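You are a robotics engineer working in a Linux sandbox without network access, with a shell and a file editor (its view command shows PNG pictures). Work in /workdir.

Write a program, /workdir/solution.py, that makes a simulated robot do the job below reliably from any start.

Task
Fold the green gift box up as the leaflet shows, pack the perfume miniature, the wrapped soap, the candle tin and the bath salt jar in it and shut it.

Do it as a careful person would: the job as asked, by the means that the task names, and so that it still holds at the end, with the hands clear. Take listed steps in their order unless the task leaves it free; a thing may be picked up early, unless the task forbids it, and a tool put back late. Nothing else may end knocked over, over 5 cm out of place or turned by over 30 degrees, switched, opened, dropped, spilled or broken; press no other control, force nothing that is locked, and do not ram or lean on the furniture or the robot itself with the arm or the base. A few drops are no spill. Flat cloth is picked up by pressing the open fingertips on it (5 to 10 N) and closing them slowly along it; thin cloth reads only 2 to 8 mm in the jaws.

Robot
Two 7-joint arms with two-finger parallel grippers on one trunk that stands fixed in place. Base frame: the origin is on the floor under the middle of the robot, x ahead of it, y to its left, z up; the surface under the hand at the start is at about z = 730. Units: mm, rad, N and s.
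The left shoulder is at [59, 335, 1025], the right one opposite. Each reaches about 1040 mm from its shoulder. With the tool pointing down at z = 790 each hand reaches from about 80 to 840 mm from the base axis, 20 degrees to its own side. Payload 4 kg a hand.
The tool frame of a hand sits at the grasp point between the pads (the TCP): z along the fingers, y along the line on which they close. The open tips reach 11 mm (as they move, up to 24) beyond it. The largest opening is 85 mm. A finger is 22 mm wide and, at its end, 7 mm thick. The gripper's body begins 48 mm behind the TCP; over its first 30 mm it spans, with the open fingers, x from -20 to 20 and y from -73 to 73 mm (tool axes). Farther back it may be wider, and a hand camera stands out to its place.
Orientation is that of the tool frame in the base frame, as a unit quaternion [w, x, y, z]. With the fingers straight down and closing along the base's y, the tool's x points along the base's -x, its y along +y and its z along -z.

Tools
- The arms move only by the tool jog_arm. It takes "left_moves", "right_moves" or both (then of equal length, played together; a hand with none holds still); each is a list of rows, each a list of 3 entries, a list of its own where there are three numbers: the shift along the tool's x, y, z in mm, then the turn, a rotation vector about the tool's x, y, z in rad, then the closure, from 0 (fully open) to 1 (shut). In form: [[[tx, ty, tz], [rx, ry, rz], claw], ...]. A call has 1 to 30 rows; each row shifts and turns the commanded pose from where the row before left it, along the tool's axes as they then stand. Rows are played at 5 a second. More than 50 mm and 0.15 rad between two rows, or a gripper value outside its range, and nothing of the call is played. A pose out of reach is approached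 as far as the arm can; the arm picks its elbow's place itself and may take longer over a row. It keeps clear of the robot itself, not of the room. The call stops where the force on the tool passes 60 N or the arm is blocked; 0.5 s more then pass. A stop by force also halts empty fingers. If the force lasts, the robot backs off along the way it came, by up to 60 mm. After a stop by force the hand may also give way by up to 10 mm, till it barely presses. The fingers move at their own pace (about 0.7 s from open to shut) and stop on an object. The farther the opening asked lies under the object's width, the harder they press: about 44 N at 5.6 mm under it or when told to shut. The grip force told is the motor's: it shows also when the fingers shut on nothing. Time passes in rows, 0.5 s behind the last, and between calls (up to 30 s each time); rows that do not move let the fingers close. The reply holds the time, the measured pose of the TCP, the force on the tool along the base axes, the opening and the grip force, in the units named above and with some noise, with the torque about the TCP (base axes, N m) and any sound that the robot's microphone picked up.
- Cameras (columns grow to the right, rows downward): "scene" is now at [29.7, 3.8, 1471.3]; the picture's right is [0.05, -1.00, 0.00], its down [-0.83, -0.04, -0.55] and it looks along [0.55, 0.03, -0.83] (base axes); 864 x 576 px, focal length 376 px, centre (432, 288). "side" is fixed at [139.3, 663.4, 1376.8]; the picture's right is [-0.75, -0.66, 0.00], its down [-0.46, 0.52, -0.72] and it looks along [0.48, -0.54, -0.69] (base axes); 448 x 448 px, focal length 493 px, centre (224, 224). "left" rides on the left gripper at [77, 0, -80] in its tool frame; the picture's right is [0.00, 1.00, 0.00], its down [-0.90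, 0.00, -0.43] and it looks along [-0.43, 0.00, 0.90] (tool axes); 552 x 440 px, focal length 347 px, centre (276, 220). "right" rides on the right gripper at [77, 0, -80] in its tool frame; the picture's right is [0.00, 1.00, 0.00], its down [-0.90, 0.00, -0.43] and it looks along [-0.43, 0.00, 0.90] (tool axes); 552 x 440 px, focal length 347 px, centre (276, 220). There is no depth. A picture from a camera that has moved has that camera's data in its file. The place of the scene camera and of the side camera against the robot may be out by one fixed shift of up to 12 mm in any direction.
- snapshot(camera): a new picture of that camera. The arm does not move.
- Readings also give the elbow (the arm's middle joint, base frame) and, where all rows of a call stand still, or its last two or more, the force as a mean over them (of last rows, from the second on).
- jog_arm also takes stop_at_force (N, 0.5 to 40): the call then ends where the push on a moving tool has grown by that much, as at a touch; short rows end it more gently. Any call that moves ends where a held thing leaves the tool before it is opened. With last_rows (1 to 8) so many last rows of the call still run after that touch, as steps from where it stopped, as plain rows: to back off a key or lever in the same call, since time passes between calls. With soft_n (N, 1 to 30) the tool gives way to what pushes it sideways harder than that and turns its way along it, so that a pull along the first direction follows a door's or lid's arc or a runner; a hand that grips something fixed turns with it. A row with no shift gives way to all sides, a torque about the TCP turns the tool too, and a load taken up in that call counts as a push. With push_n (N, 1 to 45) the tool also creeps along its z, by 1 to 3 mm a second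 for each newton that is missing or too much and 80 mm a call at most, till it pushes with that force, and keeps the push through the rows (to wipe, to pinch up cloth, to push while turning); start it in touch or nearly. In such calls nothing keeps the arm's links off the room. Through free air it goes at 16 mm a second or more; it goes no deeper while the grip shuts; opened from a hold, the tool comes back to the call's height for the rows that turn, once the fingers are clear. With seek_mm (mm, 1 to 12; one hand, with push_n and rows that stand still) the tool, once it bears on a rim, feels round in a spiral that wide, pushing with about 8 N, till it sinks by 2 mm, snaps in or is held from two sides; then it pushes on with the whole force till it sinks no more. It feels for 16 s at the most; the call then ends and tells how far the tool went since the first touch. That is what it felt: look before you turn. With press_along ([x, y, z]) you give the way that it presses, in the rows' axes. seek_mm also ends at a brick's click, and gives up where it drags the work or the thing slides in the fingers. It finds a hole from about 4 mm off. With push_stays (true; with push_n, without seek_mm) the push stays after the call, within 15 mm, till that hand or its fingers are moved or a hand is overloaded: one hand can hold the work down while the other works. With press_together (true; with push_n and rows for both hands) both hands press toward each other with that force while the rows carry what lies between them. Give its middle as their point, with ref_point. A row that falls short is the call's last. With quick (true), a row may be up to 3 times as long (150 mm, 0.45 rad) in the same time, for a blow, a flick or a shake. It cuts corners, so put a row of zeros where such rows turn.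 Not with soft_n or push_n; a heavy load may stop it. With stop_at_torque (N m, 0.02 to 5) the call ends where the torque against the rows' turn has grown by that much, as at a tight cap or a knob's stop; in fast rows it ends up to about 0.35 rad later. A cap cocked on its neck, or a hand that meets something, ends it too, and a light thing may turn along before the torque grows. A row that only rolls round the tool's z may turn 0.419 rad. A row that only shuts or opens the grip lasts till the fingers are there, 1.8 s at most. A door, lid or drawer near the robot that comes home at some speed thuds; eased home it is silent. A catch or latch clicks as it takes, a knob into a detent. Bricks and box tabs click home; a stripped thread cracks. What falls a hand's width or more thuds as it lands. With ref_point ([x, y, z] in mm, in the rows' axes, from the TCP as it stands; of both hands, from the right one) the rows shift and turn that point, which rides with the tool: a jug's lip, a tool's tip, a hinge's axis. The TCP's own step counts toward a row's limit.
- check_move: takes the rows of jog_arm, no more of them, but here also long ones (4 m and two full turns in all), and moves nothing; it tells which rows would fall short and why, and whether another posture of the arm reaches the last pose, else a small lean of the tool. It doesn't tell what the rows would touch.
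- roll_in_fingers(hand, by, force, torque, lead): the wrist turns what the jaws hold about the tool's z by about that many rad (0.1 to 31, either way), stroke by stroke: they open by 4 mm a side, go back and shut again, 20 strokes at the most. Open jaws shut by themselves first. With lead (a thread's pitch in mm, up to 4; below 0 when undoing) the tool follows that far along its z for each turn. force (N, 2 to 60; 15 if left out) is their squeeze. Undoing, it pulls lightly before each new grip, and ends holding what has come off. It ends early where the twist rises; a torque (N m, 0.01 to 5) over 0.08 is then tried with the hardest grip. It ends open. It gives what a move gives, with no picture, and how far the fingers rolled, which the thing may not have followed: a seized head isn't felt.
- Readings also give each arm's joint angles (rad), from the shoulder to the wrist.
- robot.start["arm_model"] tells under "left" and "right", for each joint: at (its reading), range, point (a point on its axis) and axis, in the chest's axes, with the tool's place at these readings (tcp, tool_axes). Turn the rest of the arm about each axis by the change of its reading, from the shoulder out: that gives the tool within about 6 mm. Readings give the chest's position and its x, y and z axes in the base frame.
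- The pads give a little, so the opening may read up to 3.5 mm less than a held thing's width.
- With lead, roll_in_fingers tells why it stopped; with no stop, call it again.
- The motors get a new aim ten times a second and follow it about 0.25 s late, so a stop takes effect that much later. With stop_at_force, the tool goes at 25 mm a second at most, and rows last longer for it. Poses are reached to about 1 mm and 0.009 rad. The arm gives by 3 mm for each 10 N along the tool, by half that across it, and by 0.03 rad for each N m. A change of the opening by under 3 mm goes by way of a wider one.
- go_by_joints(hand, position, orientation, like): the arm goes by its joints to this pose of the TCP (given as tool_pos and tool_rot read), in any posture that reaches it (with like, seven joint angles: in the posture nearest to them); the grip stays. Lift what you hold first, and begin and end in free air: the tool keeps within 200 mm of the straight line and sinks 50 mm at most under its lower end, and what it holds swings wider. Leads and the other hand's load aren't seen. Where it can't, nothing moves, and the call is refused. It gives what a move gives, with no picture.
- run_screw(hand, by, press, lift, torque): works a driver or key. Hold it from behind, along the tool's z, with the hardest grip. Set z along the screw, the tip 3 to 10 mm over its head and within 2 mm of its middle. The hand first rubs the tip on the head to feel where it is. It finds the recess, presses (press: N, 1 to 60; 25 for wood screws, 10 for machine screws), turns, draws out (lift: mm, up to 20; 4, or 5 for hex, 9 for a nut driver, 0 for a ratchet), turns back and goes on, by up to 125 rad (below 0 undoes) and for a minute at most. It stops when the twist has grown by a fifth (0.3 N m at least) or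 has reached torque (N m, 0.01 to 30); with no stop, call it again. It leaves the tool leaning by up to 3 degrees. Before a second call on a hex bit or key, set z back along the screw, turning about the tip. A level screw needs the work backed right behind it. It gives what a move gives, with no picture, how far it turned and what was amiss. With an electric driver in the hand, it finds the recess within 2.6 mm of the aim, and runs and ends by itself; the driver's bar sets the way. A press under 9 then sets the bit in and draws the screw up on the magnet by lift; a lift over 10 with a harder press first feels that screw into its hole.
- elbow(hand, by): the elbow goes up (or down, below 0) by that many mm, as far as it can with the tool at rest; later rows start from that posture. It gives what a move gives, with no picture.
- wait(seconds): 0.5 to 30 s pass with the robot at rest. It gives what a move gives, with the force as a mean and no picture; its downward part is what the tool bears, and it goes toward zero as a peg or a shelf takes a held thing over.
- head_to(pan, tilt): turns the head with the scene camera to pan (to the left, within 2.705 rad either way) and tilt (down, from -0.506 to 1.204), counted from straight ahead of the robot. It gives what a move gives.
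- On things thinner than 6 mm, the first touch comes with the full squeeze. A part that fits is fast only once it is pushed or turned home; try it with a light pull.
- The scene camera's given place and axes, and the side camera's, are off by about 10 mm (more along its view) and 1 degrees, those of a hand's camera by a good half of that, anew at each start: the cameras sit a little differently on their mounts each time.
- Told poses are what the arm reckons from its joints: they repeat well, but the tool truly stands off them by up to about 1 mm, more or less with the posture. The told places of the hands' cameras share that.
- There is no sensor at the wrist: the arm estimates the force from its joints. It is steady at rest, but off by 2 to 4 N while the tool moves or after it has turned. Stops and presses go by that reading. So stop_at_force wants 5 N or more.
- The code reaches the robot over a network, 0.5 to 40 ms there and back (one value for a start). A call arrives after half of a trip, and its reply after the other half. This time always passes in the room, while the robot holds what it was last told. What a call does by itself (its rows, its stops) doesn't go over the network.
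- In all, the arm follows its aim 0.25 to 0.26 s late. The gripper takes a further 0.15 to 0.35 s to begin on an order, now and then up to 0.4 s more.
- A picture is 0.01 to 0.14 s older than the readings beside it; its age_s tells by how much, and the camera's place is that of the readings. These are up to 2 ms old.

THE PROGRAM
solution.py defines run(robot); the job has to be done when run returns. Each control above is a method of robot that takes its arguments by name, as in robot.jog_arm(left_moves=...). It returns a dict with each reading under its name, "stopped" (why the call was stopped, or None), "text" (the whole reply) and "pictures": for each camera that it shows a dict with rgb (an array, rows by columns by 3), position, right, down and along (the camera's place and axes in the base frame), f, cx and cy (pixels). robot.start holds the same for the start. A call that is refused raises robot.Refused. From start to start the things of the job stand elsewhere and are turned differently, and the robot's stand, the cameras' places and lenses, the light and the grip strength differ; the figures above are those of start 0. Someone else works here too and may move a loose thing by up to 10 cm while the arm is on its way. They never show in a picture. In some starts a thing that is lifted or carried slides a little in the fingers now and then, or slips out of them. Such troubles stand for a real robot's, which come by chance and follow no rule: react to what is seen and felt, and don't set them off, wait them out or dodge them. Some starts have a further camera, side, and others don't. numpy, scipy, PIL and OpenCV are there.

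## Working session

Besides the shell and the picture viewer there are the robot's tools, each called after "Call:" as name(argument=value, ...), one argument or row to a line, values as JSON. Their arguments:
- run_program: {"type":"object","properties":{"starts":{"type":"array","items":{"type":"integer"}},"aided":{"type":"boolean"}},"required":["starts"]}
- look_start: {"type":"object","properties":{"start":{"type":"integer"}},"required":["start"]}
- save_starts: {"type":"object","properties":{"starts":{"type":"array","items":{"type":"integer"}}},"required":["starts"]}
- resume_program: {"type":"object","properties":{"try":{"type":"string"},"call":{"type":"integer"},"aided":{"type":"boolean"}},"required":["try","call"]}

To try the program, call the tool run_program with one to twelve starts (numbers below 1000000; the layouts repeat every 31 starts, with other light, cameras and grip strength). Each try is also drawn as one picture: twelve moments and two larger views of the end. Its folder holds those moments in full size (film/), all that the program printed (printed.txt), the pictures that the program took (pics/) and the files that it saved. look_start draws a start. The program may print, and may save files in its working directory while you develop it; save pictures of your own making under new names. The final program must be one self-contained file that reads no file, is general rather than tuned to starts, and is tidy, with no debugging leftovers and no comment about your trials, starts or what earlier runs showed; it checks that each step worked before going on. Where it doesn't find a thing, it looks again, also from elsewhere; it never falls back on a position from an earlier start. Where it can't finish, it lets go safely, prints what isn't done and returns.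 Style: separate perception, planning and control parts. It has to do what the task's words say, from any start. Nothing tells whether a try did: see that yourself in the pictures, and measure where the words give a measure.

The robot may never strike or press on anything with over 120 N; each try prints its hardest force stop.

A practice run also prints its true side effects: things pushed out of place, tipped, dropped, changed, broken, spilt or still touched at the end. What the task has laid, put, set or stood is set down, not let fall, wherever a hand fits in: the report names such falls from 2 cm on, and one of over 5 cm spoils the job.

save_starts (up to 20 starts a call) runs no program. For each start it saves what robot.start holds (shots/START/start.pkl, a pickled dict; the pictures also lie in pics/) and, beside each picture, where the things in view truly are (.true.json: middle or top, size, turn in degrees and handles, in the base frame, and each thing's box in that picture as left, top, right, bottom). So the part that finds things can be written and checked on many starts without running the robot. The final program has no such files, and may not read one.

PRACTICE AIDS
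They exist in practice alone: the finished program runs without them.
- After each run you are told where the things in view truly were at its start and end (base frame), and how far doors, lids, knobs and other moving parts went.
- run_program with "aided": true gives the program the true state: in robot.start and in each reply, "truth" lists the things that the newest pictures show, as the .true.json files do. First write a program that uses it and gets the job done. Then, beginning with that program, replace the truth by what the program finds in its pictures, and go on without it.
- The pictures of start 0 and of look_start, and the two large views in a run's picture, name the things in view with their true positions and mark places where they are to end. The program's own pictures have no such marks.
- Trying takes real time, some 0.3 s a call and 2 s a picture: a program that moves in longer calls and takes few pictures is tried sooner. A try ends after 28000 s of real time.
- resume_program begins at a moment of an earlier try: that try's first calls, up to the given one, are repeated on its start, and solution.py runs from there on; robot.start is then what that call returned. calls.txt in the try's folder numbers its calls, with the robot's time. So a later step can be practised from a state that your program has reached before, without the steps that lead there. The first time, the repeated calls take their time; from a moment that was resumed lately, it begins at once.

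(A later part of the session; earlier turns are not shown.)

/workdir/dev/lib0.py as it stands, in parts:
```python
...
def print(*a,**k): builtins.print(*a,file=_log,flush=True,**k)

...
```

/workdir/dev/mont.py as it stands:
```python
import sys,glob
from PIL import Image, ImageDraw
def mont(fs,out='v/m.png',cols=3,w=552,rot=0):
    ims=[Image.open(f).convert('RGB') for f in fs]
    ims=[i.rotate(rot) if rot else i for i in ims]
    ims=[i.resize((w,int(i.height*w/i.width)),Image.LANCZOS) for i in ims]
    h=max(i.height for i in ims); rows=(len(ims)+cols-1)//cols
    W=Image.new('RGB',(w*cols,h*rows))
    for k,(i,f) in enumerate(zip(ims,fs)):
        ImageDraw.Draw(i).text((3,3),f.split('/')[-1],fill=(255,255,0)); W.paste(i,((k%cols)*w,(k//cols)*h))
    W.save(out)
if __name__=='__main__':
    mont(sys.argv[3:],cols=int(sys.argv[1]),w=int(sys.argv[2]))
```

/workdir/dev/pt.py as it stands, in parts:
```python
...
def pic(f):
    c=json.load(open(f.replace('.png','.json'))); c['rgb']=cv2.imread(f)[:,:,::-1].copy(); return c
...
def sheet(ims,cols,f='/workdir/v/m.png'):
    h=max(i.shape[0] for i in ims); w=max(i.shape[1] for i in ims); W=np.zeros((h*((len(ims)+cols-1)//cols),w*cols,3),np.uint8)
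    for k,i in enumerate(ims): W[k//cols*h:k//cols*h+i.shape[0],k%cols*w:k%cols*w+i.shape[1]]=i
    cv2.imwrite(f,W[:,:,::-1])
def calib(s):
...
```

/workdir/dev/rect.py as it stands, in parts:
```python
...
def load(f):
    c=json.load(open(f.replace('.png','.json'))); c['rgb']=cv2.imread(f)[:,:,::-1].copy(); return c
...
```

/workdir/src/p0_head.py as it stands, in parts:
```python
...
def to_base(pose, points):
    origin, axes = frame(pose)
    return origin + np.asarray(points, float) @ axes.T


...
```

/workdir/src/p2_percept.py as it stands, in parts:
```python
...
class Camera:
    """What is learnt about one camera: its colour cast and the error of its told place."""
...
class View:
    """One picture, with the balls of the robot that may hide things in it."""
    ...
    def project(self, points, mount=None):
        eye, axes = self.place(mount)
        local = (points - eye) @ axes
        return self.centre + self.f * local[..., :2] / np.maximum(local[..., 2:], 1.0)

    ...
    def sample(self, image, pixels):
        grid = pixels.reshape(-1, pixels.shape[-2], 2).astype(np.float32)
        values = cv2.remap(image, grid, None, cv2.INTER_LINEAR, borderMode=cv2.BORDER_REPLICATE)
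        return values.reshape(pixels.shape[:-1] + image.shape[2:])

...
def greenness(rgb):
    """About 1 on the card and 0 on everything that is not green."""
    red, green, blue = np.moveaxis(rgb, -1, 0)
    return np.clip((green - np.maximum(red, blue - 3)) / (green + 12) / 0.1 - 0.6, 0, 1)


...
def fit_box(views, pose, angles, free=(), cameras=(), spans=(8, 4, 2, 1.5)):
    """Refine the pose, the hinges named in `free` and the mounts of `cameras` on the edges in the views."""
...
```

View /workdir/v/tops0.png

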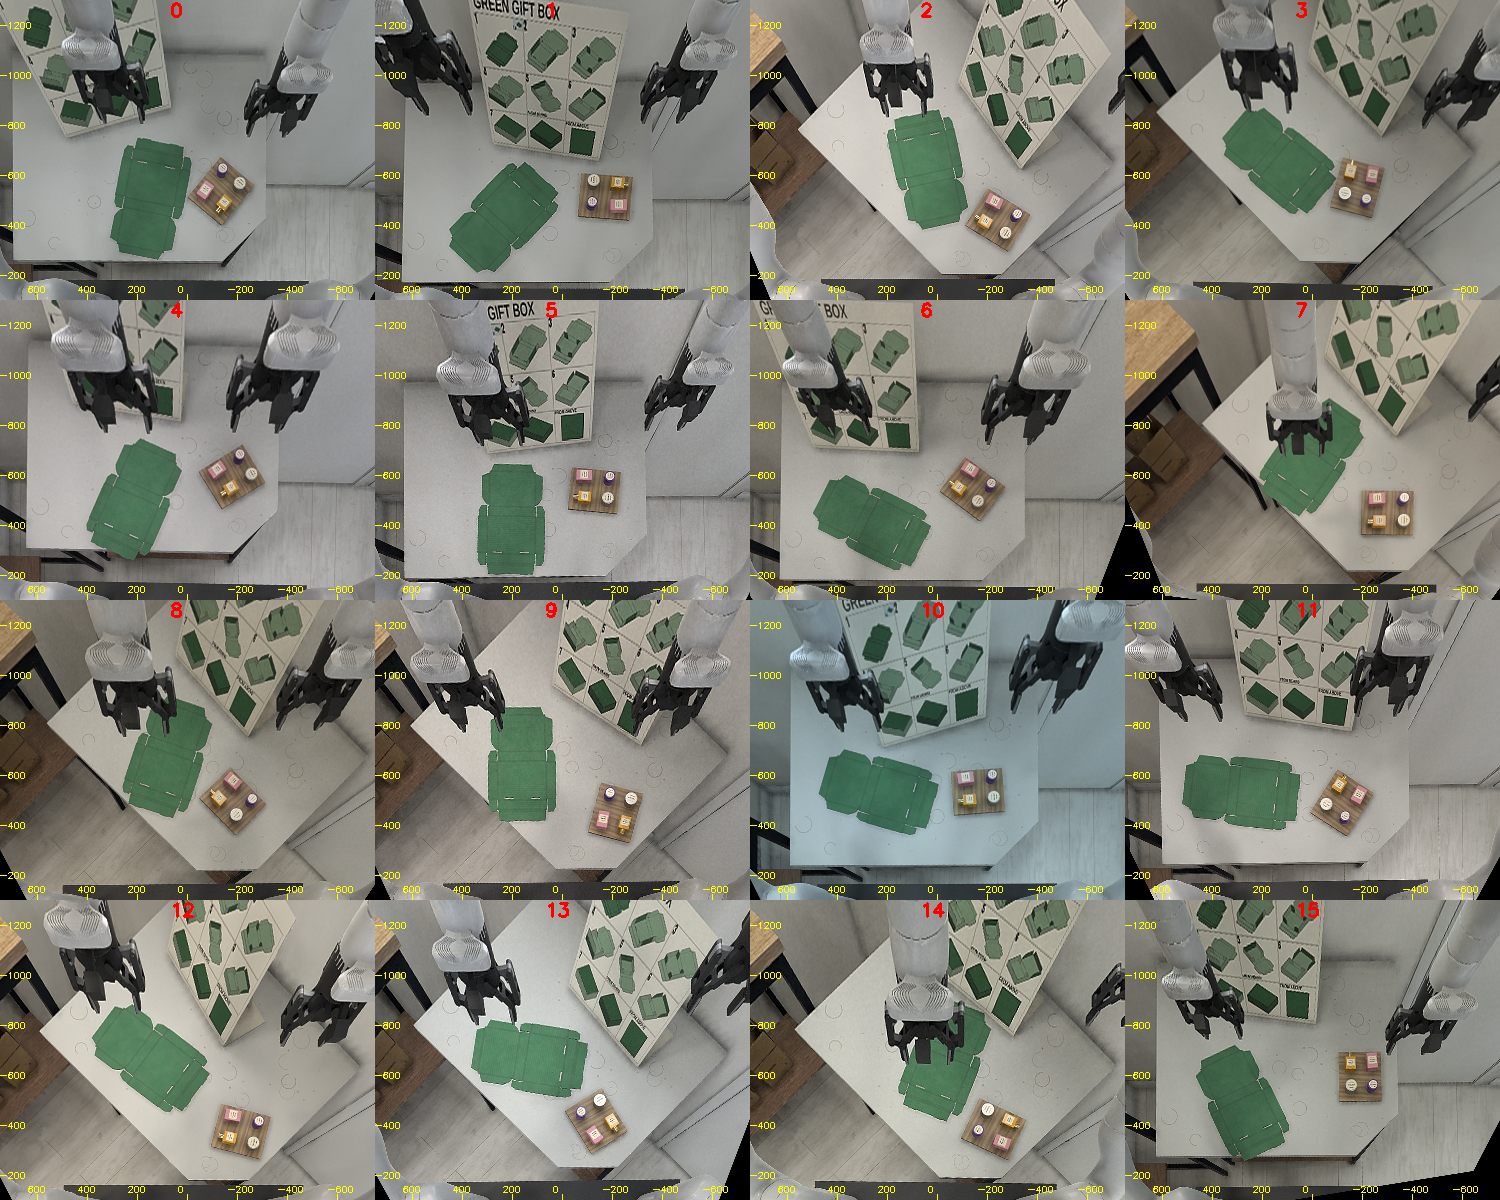

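View /workdir/v/tops1.png

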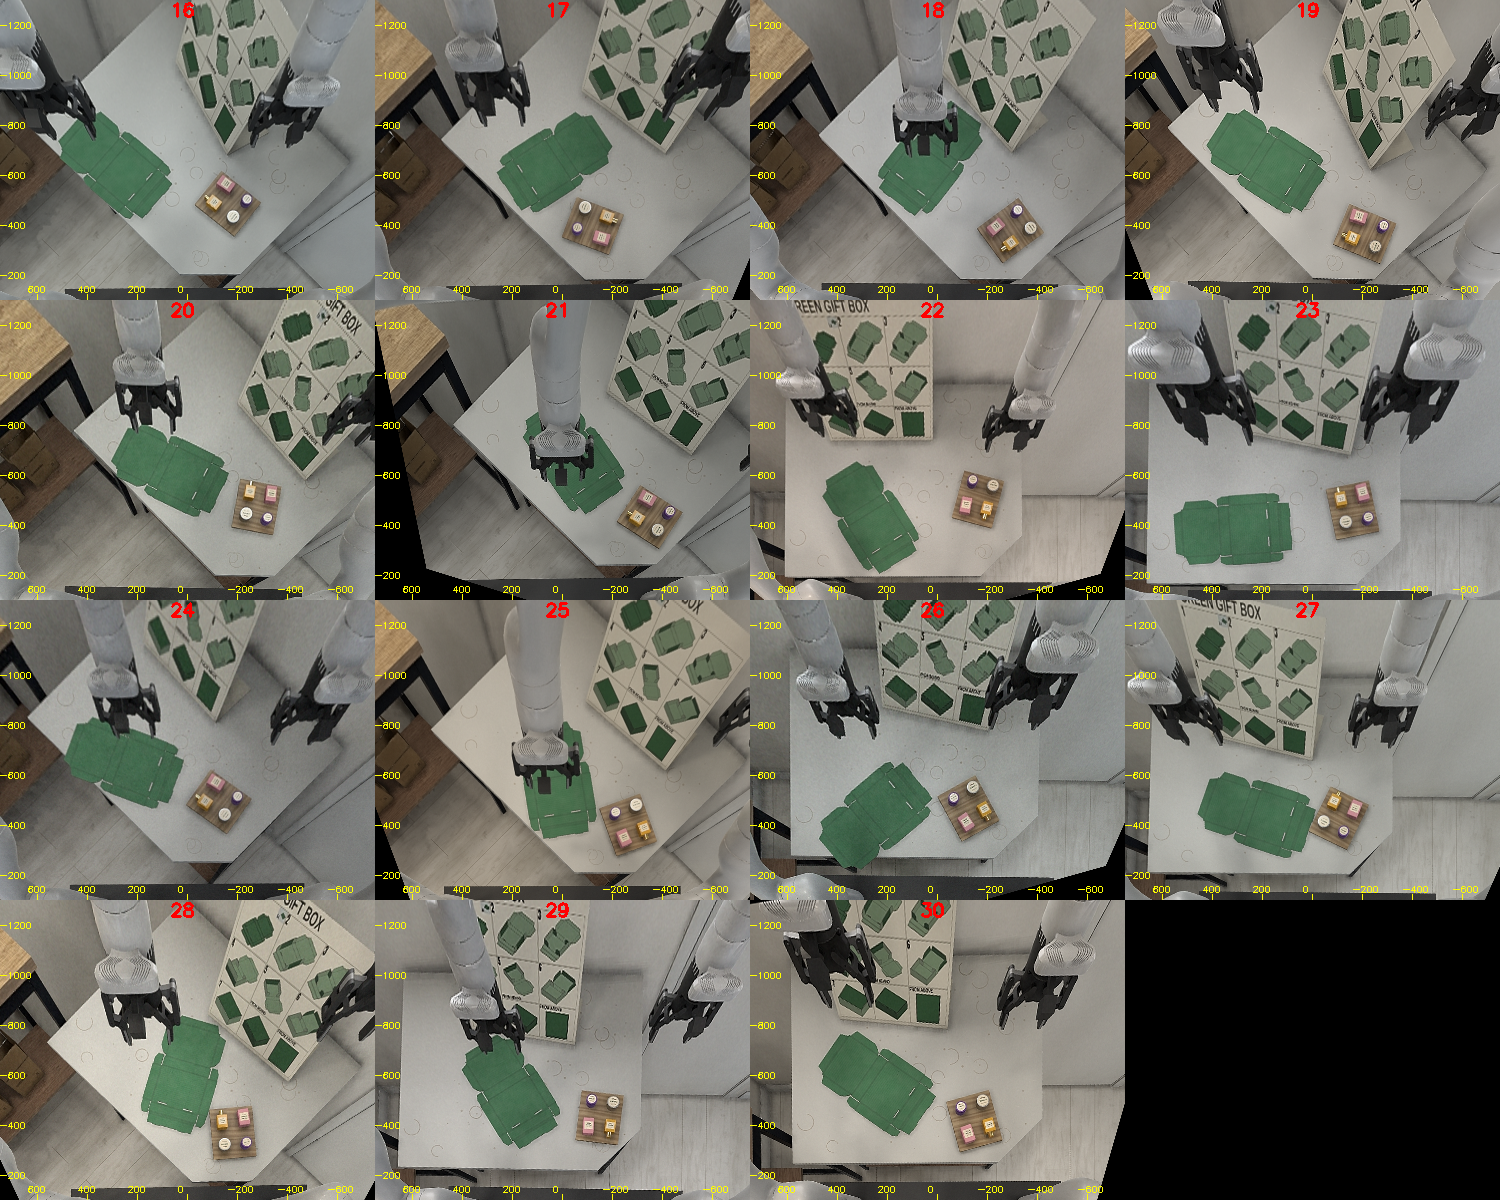

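```bash
cd /workdir && ls runs/003_start6/pics | head -40; python3 - <<'E'
import json,glob
for s in (6,22):
  for f in glob.glob(f'shots/{s}/pics/*.true.json'):
    for t in json.load(open(f))['things']:
        if 'leaflet' in t['name']: print(s,f,t)
import pickle
for s in (13,21,1):
    D=pickle.load(open(f'runs/042_start{s}/rec.pkl','rb'))
    for k,t in D['truth'].items():
        if 'green' not in k: print(s,k,t['centre'],t['size'],t['yaw'],t['tilt'])
print(D['start']['arm_model']['right'])
E
python3 dev/mont.py 3 552 $(for s in 13 21 1; do ls runs/042_start$s/pics/*_right.png | tail -2 | head -1; done) $(for s in 13 21 1; do ls runs/042_start$s/pics/*_right.png | tail -1; done)
```

```text
000_left.json
000_left.png
000_right.json
000_right.png
000_scene.json
000_scene.png
000_side.json
000_side.png
003_left.json
003_left.png
005_left.json
005_left.png
008_left.json
008_left.png
010_left.json
010_left.png
012_left.json
012_left.png
015_left.json
015_left.png
017_left.json
017_left.png
019_left.json
019_left.png
6 shots/6/pics/000_side.true.json {'name': 'gift box leaflet', 'centre': [805.0, 280.0, 863.0], 'size': [420.0, 193.0, 265.0], 'yaw': -92.0, 'tilt': 0, 'foot_top_z': [730.0, 995.0], 'box': [184, 30, 349, 200]}
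6 shots/6/pics/000_scene.true.json {'name': 'gift box leaflet', 'centre': [805.0, 280.0, 863.0], 'size': [420.0, 193.0, 265.0], 'yaw': -92.0, 'tilt': 0, 'foot_top_z': [730.0, 995.0], 'box': [242, 35, 449, 204]}
6 shots/6/pics/000_right.true.json {'name': 'gift box leaflet', 'centre': [805.0, 280.0, 863.0], 'size': [420.0, 193.0, 265.0], 'yaw': -92.0, 'tilt': 0, 'foot_top_z': [730.0, 995.0], 'box': [404, 313, 552, 411]}
6 shots/6/pics/000_left.true.json {'name': 'gift box leaflet', 'centre': [805.0, 280.0, 863.0], 'size': [420.0, 193.0, 265.0], 'yaw': -92.0, 'tilt': 0, 'foot_top_z': [730.0, 995.0], 'box': [104, 287, 526, 440]}
22 shots/22/pics/000_side.true.json {'name': 'gift box leaflet', 'centre': [848.0, 229.0, 863.0], 'size': [420.0, 193.0, 265.0], 'yaw': -90.0, 'tilt': 0, 'foot_top_z': [730.0, 995.0], 'box': [0, 16, 153, 294]}
22 shots/22/pics/000_scene.true.json {'name': 'gift box leaflet', 'centre': [848.0, 229.0, 863.0], 'size': [420.0, 193.0, 265.0], 'yaw': -90.0, 'tilt': 0, 'foot_top_z': [730.0, 995.0], 'box': [362, 126, 523, 258]}
22 shots/22/pics/000_right.true.json {'name': 'gift box leaflet', 'centre': [848.0, 229.0, 863.0], 'size': [420.0, 193.0, 265.0], 'yaw': -90.0, 'tilt': 0, 'foot_top_z': [730.0, 995.0], 'box': [421, 351, 552, 440]}
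22 shots/22/pics/000_left.true.json {'name': 'gift box leaflet', 'centre': [848.0, 229.0, 863.0], 'size': [420.0, 193.0, 265.0], 'yaw': -90.0, 'tilt': 0, 'foot_top_z': [730.0, 995.0], 'box': [0, 323, 421, 440]}
13 perfume miniature [380.0, -194.0, 749.0] [40.0, 68.0, 22.0] 121.0 0Traceback (most recent call last):
  File "<stdin>", line 10, in <module>
KeyError: 'centre'
```

View /workdir/v/m.png

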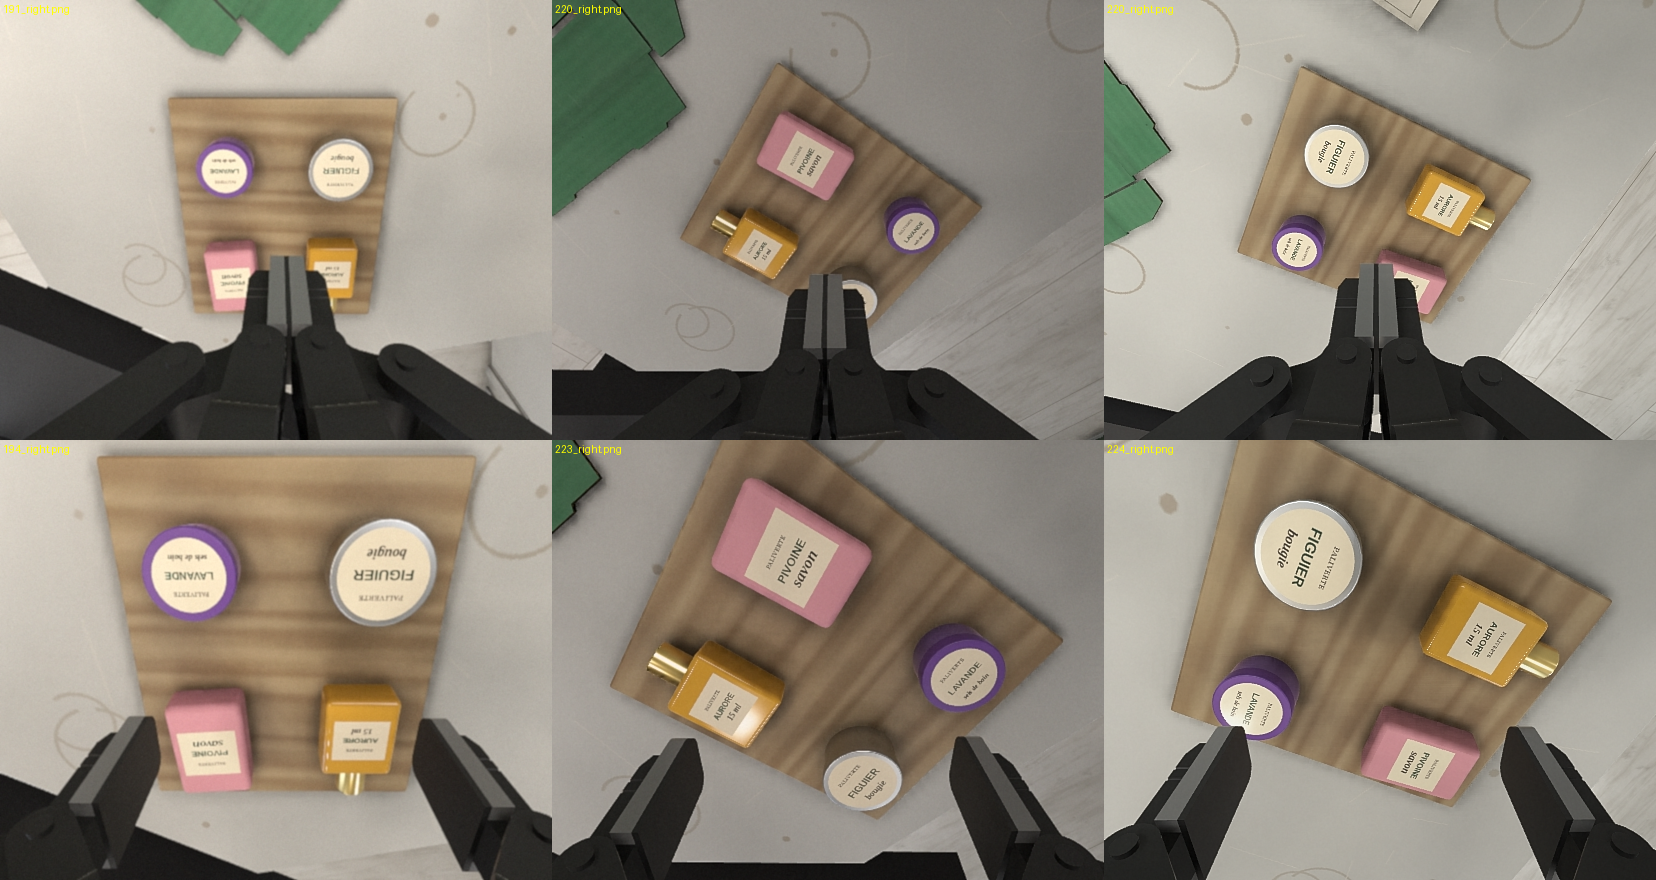

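```bash
cd /workdir && cat > dev/t2.py <<'E'
exec(open('/workdir/dev/pt.py').read())
ims=[]
for s in(13,21,1):
    C,sc,V,pose=calib(s); vs=[v for v in V if v.camera.name=='right']
    p,_,o=fit_box(vs,pose,{},cameras=[C['right']],spans=(30,20,12,8,4,2,1.5))
    T=pickle.load(open(f'/workdir/runs/042_start{s}/rec.pkl','rb'))['truth']
    f=sorted(glob.glob(f'/workdir/runs/042_start{s}/pics/*_right.png'))[-1]; v=View(C['right'],pic(f),[])
    for n in('perfume miniature','wrapped soap','candle tin','bath salt jar'):
        t=T[n]; a=np.arange(-45,45.1,1/3); X,Y=np.meshgrid(a,-a)
        P=to_base((*t['centre'][:2],t['yaw']),np.stack([X,Y,X*0+8+t['size'][2]],-1)); im=np.clip(v.sample(v.rgb,v.project(P)),0,255).astype(np.uint8)
        k=lambda x,y:im[int((45-y)*3)-1:int((45-y)*3)+2,int((45+x)*3)-1:int((45+x)*3)+2].reshape(-1,3).mean(0).round()
        print(s,n,'label',k(9,9),k(-9,-9),'ring',k(0,{'p':-27,'w':-25,'c':22,'b':18}[n[0]]),'board',k(35,0),k(-35,0))
        for g in range(-40,41,10):
            im[int((45+g)*3),::6]=(0,255,255); im[::6,int((45+g)*3)]=(0,255,255)
        ims.append(im)
    print('table',np.median(v.rgb[::5,::5].reshape(-1,3),0))
sheet(ims,6)
ims=[]
for f,L in (('/workdir/shots/6/pics/000_side.png',(805,280,-92)),('/workdir/shots/22/pics/000_side.png',(848,229,-90)),('/workdir/runs/003_start6/pics/000_left.png',(805,280,-92))):
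    c=Camera('scene'); c.gains=np.ones(3); v=View(c,pic(f),[]); X,Z=np.meshgrid(np.arange(-250,250),np.arange(290,-20,-1.))
    im=np.clip(v.sample(v.rgb,v.project(to_base(L,np.stack([X,-96+Z*np.tan(np.radians(20)),Z],-1)))),0,255).astype(np.uint8)
    g=(greenness(im.astype(float))>.5).astype(np.uint8); n,lab,st,ce=cv2.connectedComponentsWithStats(cv2.morphologyEx(g,cv2.MORPH_CLOSE,np.ones((5,5))))
    print([(int(c[0]-250),int(290-c[1]),int(a[4])) for c,a in zip(ce[1:],st[1:]) if a[4]>300]); ims.append(im)
sheet(ims,3,'/workdir/v/a.png')
E
python3 dev/t2.py
```

```text
coarse 0.9640029668807986 [659.33  70.81  -9.16] (331, 333) 0.4983396530151367
13 perfume miniature label [197. 150.  60.] [148. 143. 125.] ring [202. 152.  58.] board [141. 121.  97.] [41. 39. 36.]
13 wrapped soap label [233. 226. 205.] [225. 216. 196.] ring [222. 159. 173.] board [52. 50. 46.] [136. 117.  96.]
13 candle tin label [203. 193. 175.] [225. 217. 198.] ring [142. 139. 137.] board [131. 110.  86.] [162. 163. 162.]
13 bath salt jar label [244. 236. 215.] [245. 237. 216.] ring [128.  94. 160.] board [176. 175. 173.] [142. 120.  95.]
table [167.23 154.   148.19]
coarse 0.9624634385108949 [625.67 -75.12 -55.26] (324, 329) 0.47504544258117676
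21 perfume miniature label [178. 133.  49.] [172. 168. 154.] ring [239. 232. 219.] board [99. 83. 65.] [91. 88. 85.]
21 wrapped soap label [191. 181. 165.] [196. 187. 170.] ring [174. 123. 134.] board [100.  82.  65.] [128. 109.  88.]
21 candle tin label [153. 145. 131.] [191. 182. 166.] ring [174. 173. 176.] board [82. 71. 61.] [151. 152. 153.]
21 bath salt jar label [186. 177. 161.] [182. 173. 158.] ring [ 88.  62. 118.] board [109.  93.  74.] [103.  88.  72.]
table [129.65 125.   125.58]
coarse 0.9280059337615967 [471.52 198.23  46.22] (332, 332) 0.4804859161376953
1 perfume miniature label [190. 145.  63.] [120. 118. 104.] ring [176. 133.  48.] board [134. 115.  93.] [112.  95.  75.]
1 wrapped soap label [204. 197. 179.] [213. 205. 188.] ring [191. 136. 148.] board [170. 169. 170.] [61. 49. 38.]
1 candle tin label [215. 206. 186.] [122. 116. 107.] ring [139. 138. 139.] board [139. 121.  99.] [131. 115.  94.]
1 bath salt jar label [222. 214. 197.] [141. 133. 119.] ring [115.  82. 149.] board [45. 42. 41.] [58. 46. 53.]
table [153.55 149.   149.8 ]
[(21, 238, 3419), (153, 238, 3145), (-97, 233, 2070), (12, 155, 2390), (-114, 174, 342), (149, 155, 3019), (-138, 72, 2728), (4, 66, 4792), (136, 61, 5378)]
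[(-165, 248, 6640), (-16, 231, 3561), (111, 232, 3199), (-1, 147, 2536), (135, 151, 3037), (-127, 146, 3175), (16, 55, 5368), (-115, 61, 3678), (150, 51, 5835)]
[(-70, 206, 4768), (9, 192, 7176), (129, 194, 11077), (0, 53, 5175), (134, 47, 5633), (-87, 55, 487)]
```

View /workdir/v/m.png

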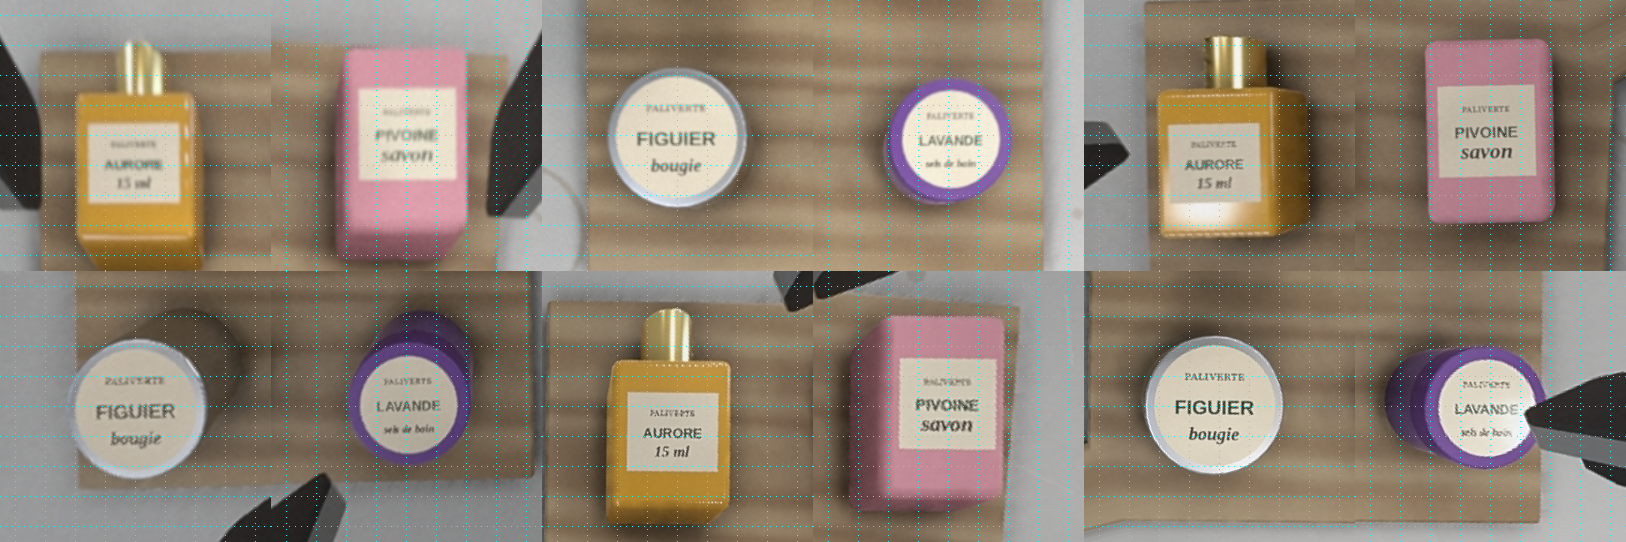

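View /workdir/v/a.png

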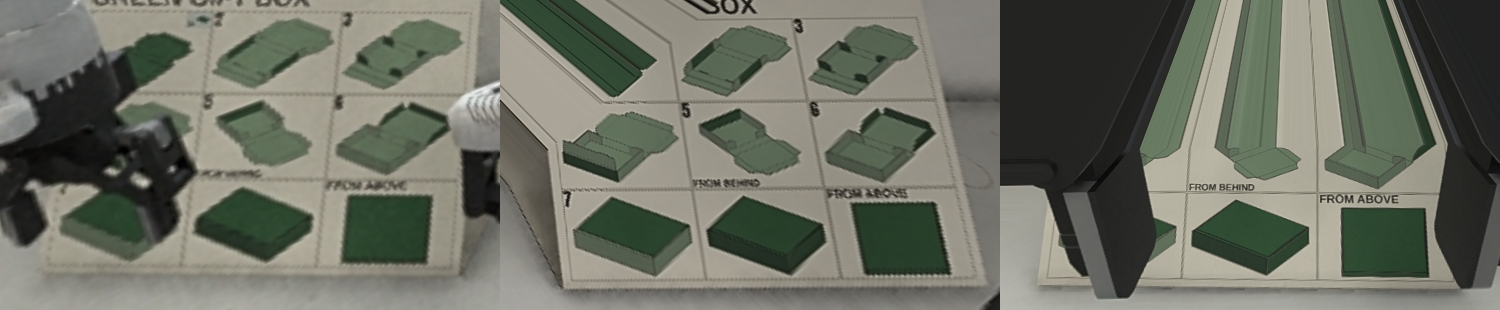

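```bash
cd /workdir && cat > dev/t2.py <<'E'
exec(open('/workdir/dev/pt.py').read())
ims=[]
for f,L in (('/workdir/shots/6/pics/000_side.png',(805,280,-92)),('/workdir/shots/22/pics/000_side.png',(848,229,-90)),('/workdir/shots/22/pics/000_scene.png',(848,229,-90))):
    c=Camera('scene'); c.gains=np.ones(3); v=View(c,pic(f),[]); X,Z=np.meshgrid(np.arange(-250,250),np.arange(290,-20,-1.))
    im=np.clip(v.sample(v.rgb,v.project(to_base(L,np.stack([X,-96+Z*np.tan(np.radians(35)),Z],-1)))),0,255).astype(np.uint8)
    g=(greenness(im.astype(float))>.5).astype(np.uint8); n,lab,st,ce=cv2.connectedComponentsWithStats(cv2.morphologyEx(g,cv2.MORPH_CLOSE,np.ones((5,5))))
    print([(int(c[0]-250),int(290-c[1]),int(a[4])) for c,a in zip(ce[1:],st[1:]) if a[4]>300]); ims.append(im)
sheet(ims,3,'/workdir/v/a.png')
import pickle
print(pickle.load(open('/workdir/runs/042_start1/rec.pkl','rb'))['start']['arm_model']['right'])
E
python3 dev/t2.py
```

```text
[(-18, 200, 3266), (122, 200, 3026), (-145, 195, 1978), (-13, 127, 2105), (130, 127, 2699), (-150, 143, 320), (-153, 58, 2285), (-7, 53, 3963), (128, 48, 4407)]
[(-154, 224, 10327), (34, 186, 3437), (175, 187, 3087), (30, 114, 2233), (177, 117, 2679), (-102, 114, 2786), (-104, 45, 2967), (28, 41, 4201), (164, 39, 4548)]
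[(-127, 168, 1792), (-22, 120, 315), (1, 32, 3567), (132, 30, 4002), (-145, 35, 1256)]
{'at': [-0.37036, 0.76166, -1.01055, 1.33012, 0.63705, 1.38405, 2.51903], 'range': [[-3.05433, 3.05433], [-2.19911, 2.19911], [-3.05433, 3.05433], [0.03491, 2.53073], [-3.05433, 3.05433], [-2.04204, 2.04204], [-3.05433, 3.05433]], 'point': [[60.0, -330.0, -128.4], [58.1, -335.0, 0.0], [191.1, -393.5, 152.2], [324.0, -441.5, 308.2], [488.2, -317.7, 273.7], [572.8, -256.9, 254.2], [573.0, -256.6, 86.7]], 'axis': [[0.0, 0.0, 1.0], [0.362, 0.9322, 0.0], [-0.6433, 0.2498, -0.7237], [-0.3791, 0.7173, 0.5846], [-0.7993, -0.5721, 0.1837], [-0.582, 0.8132, 0.0], [-0.0017, -0.0012, 1.0]], 'slides': [False, False, False, False, False, False, False], 'tcp': [573.2, -256.4, -55.3], 'tool_axes': [[-1.0, 0.0014, -0.0017], [0.0014, 1.0, 0.0012], [0.0017, 0.0012, -1.0]]}
```

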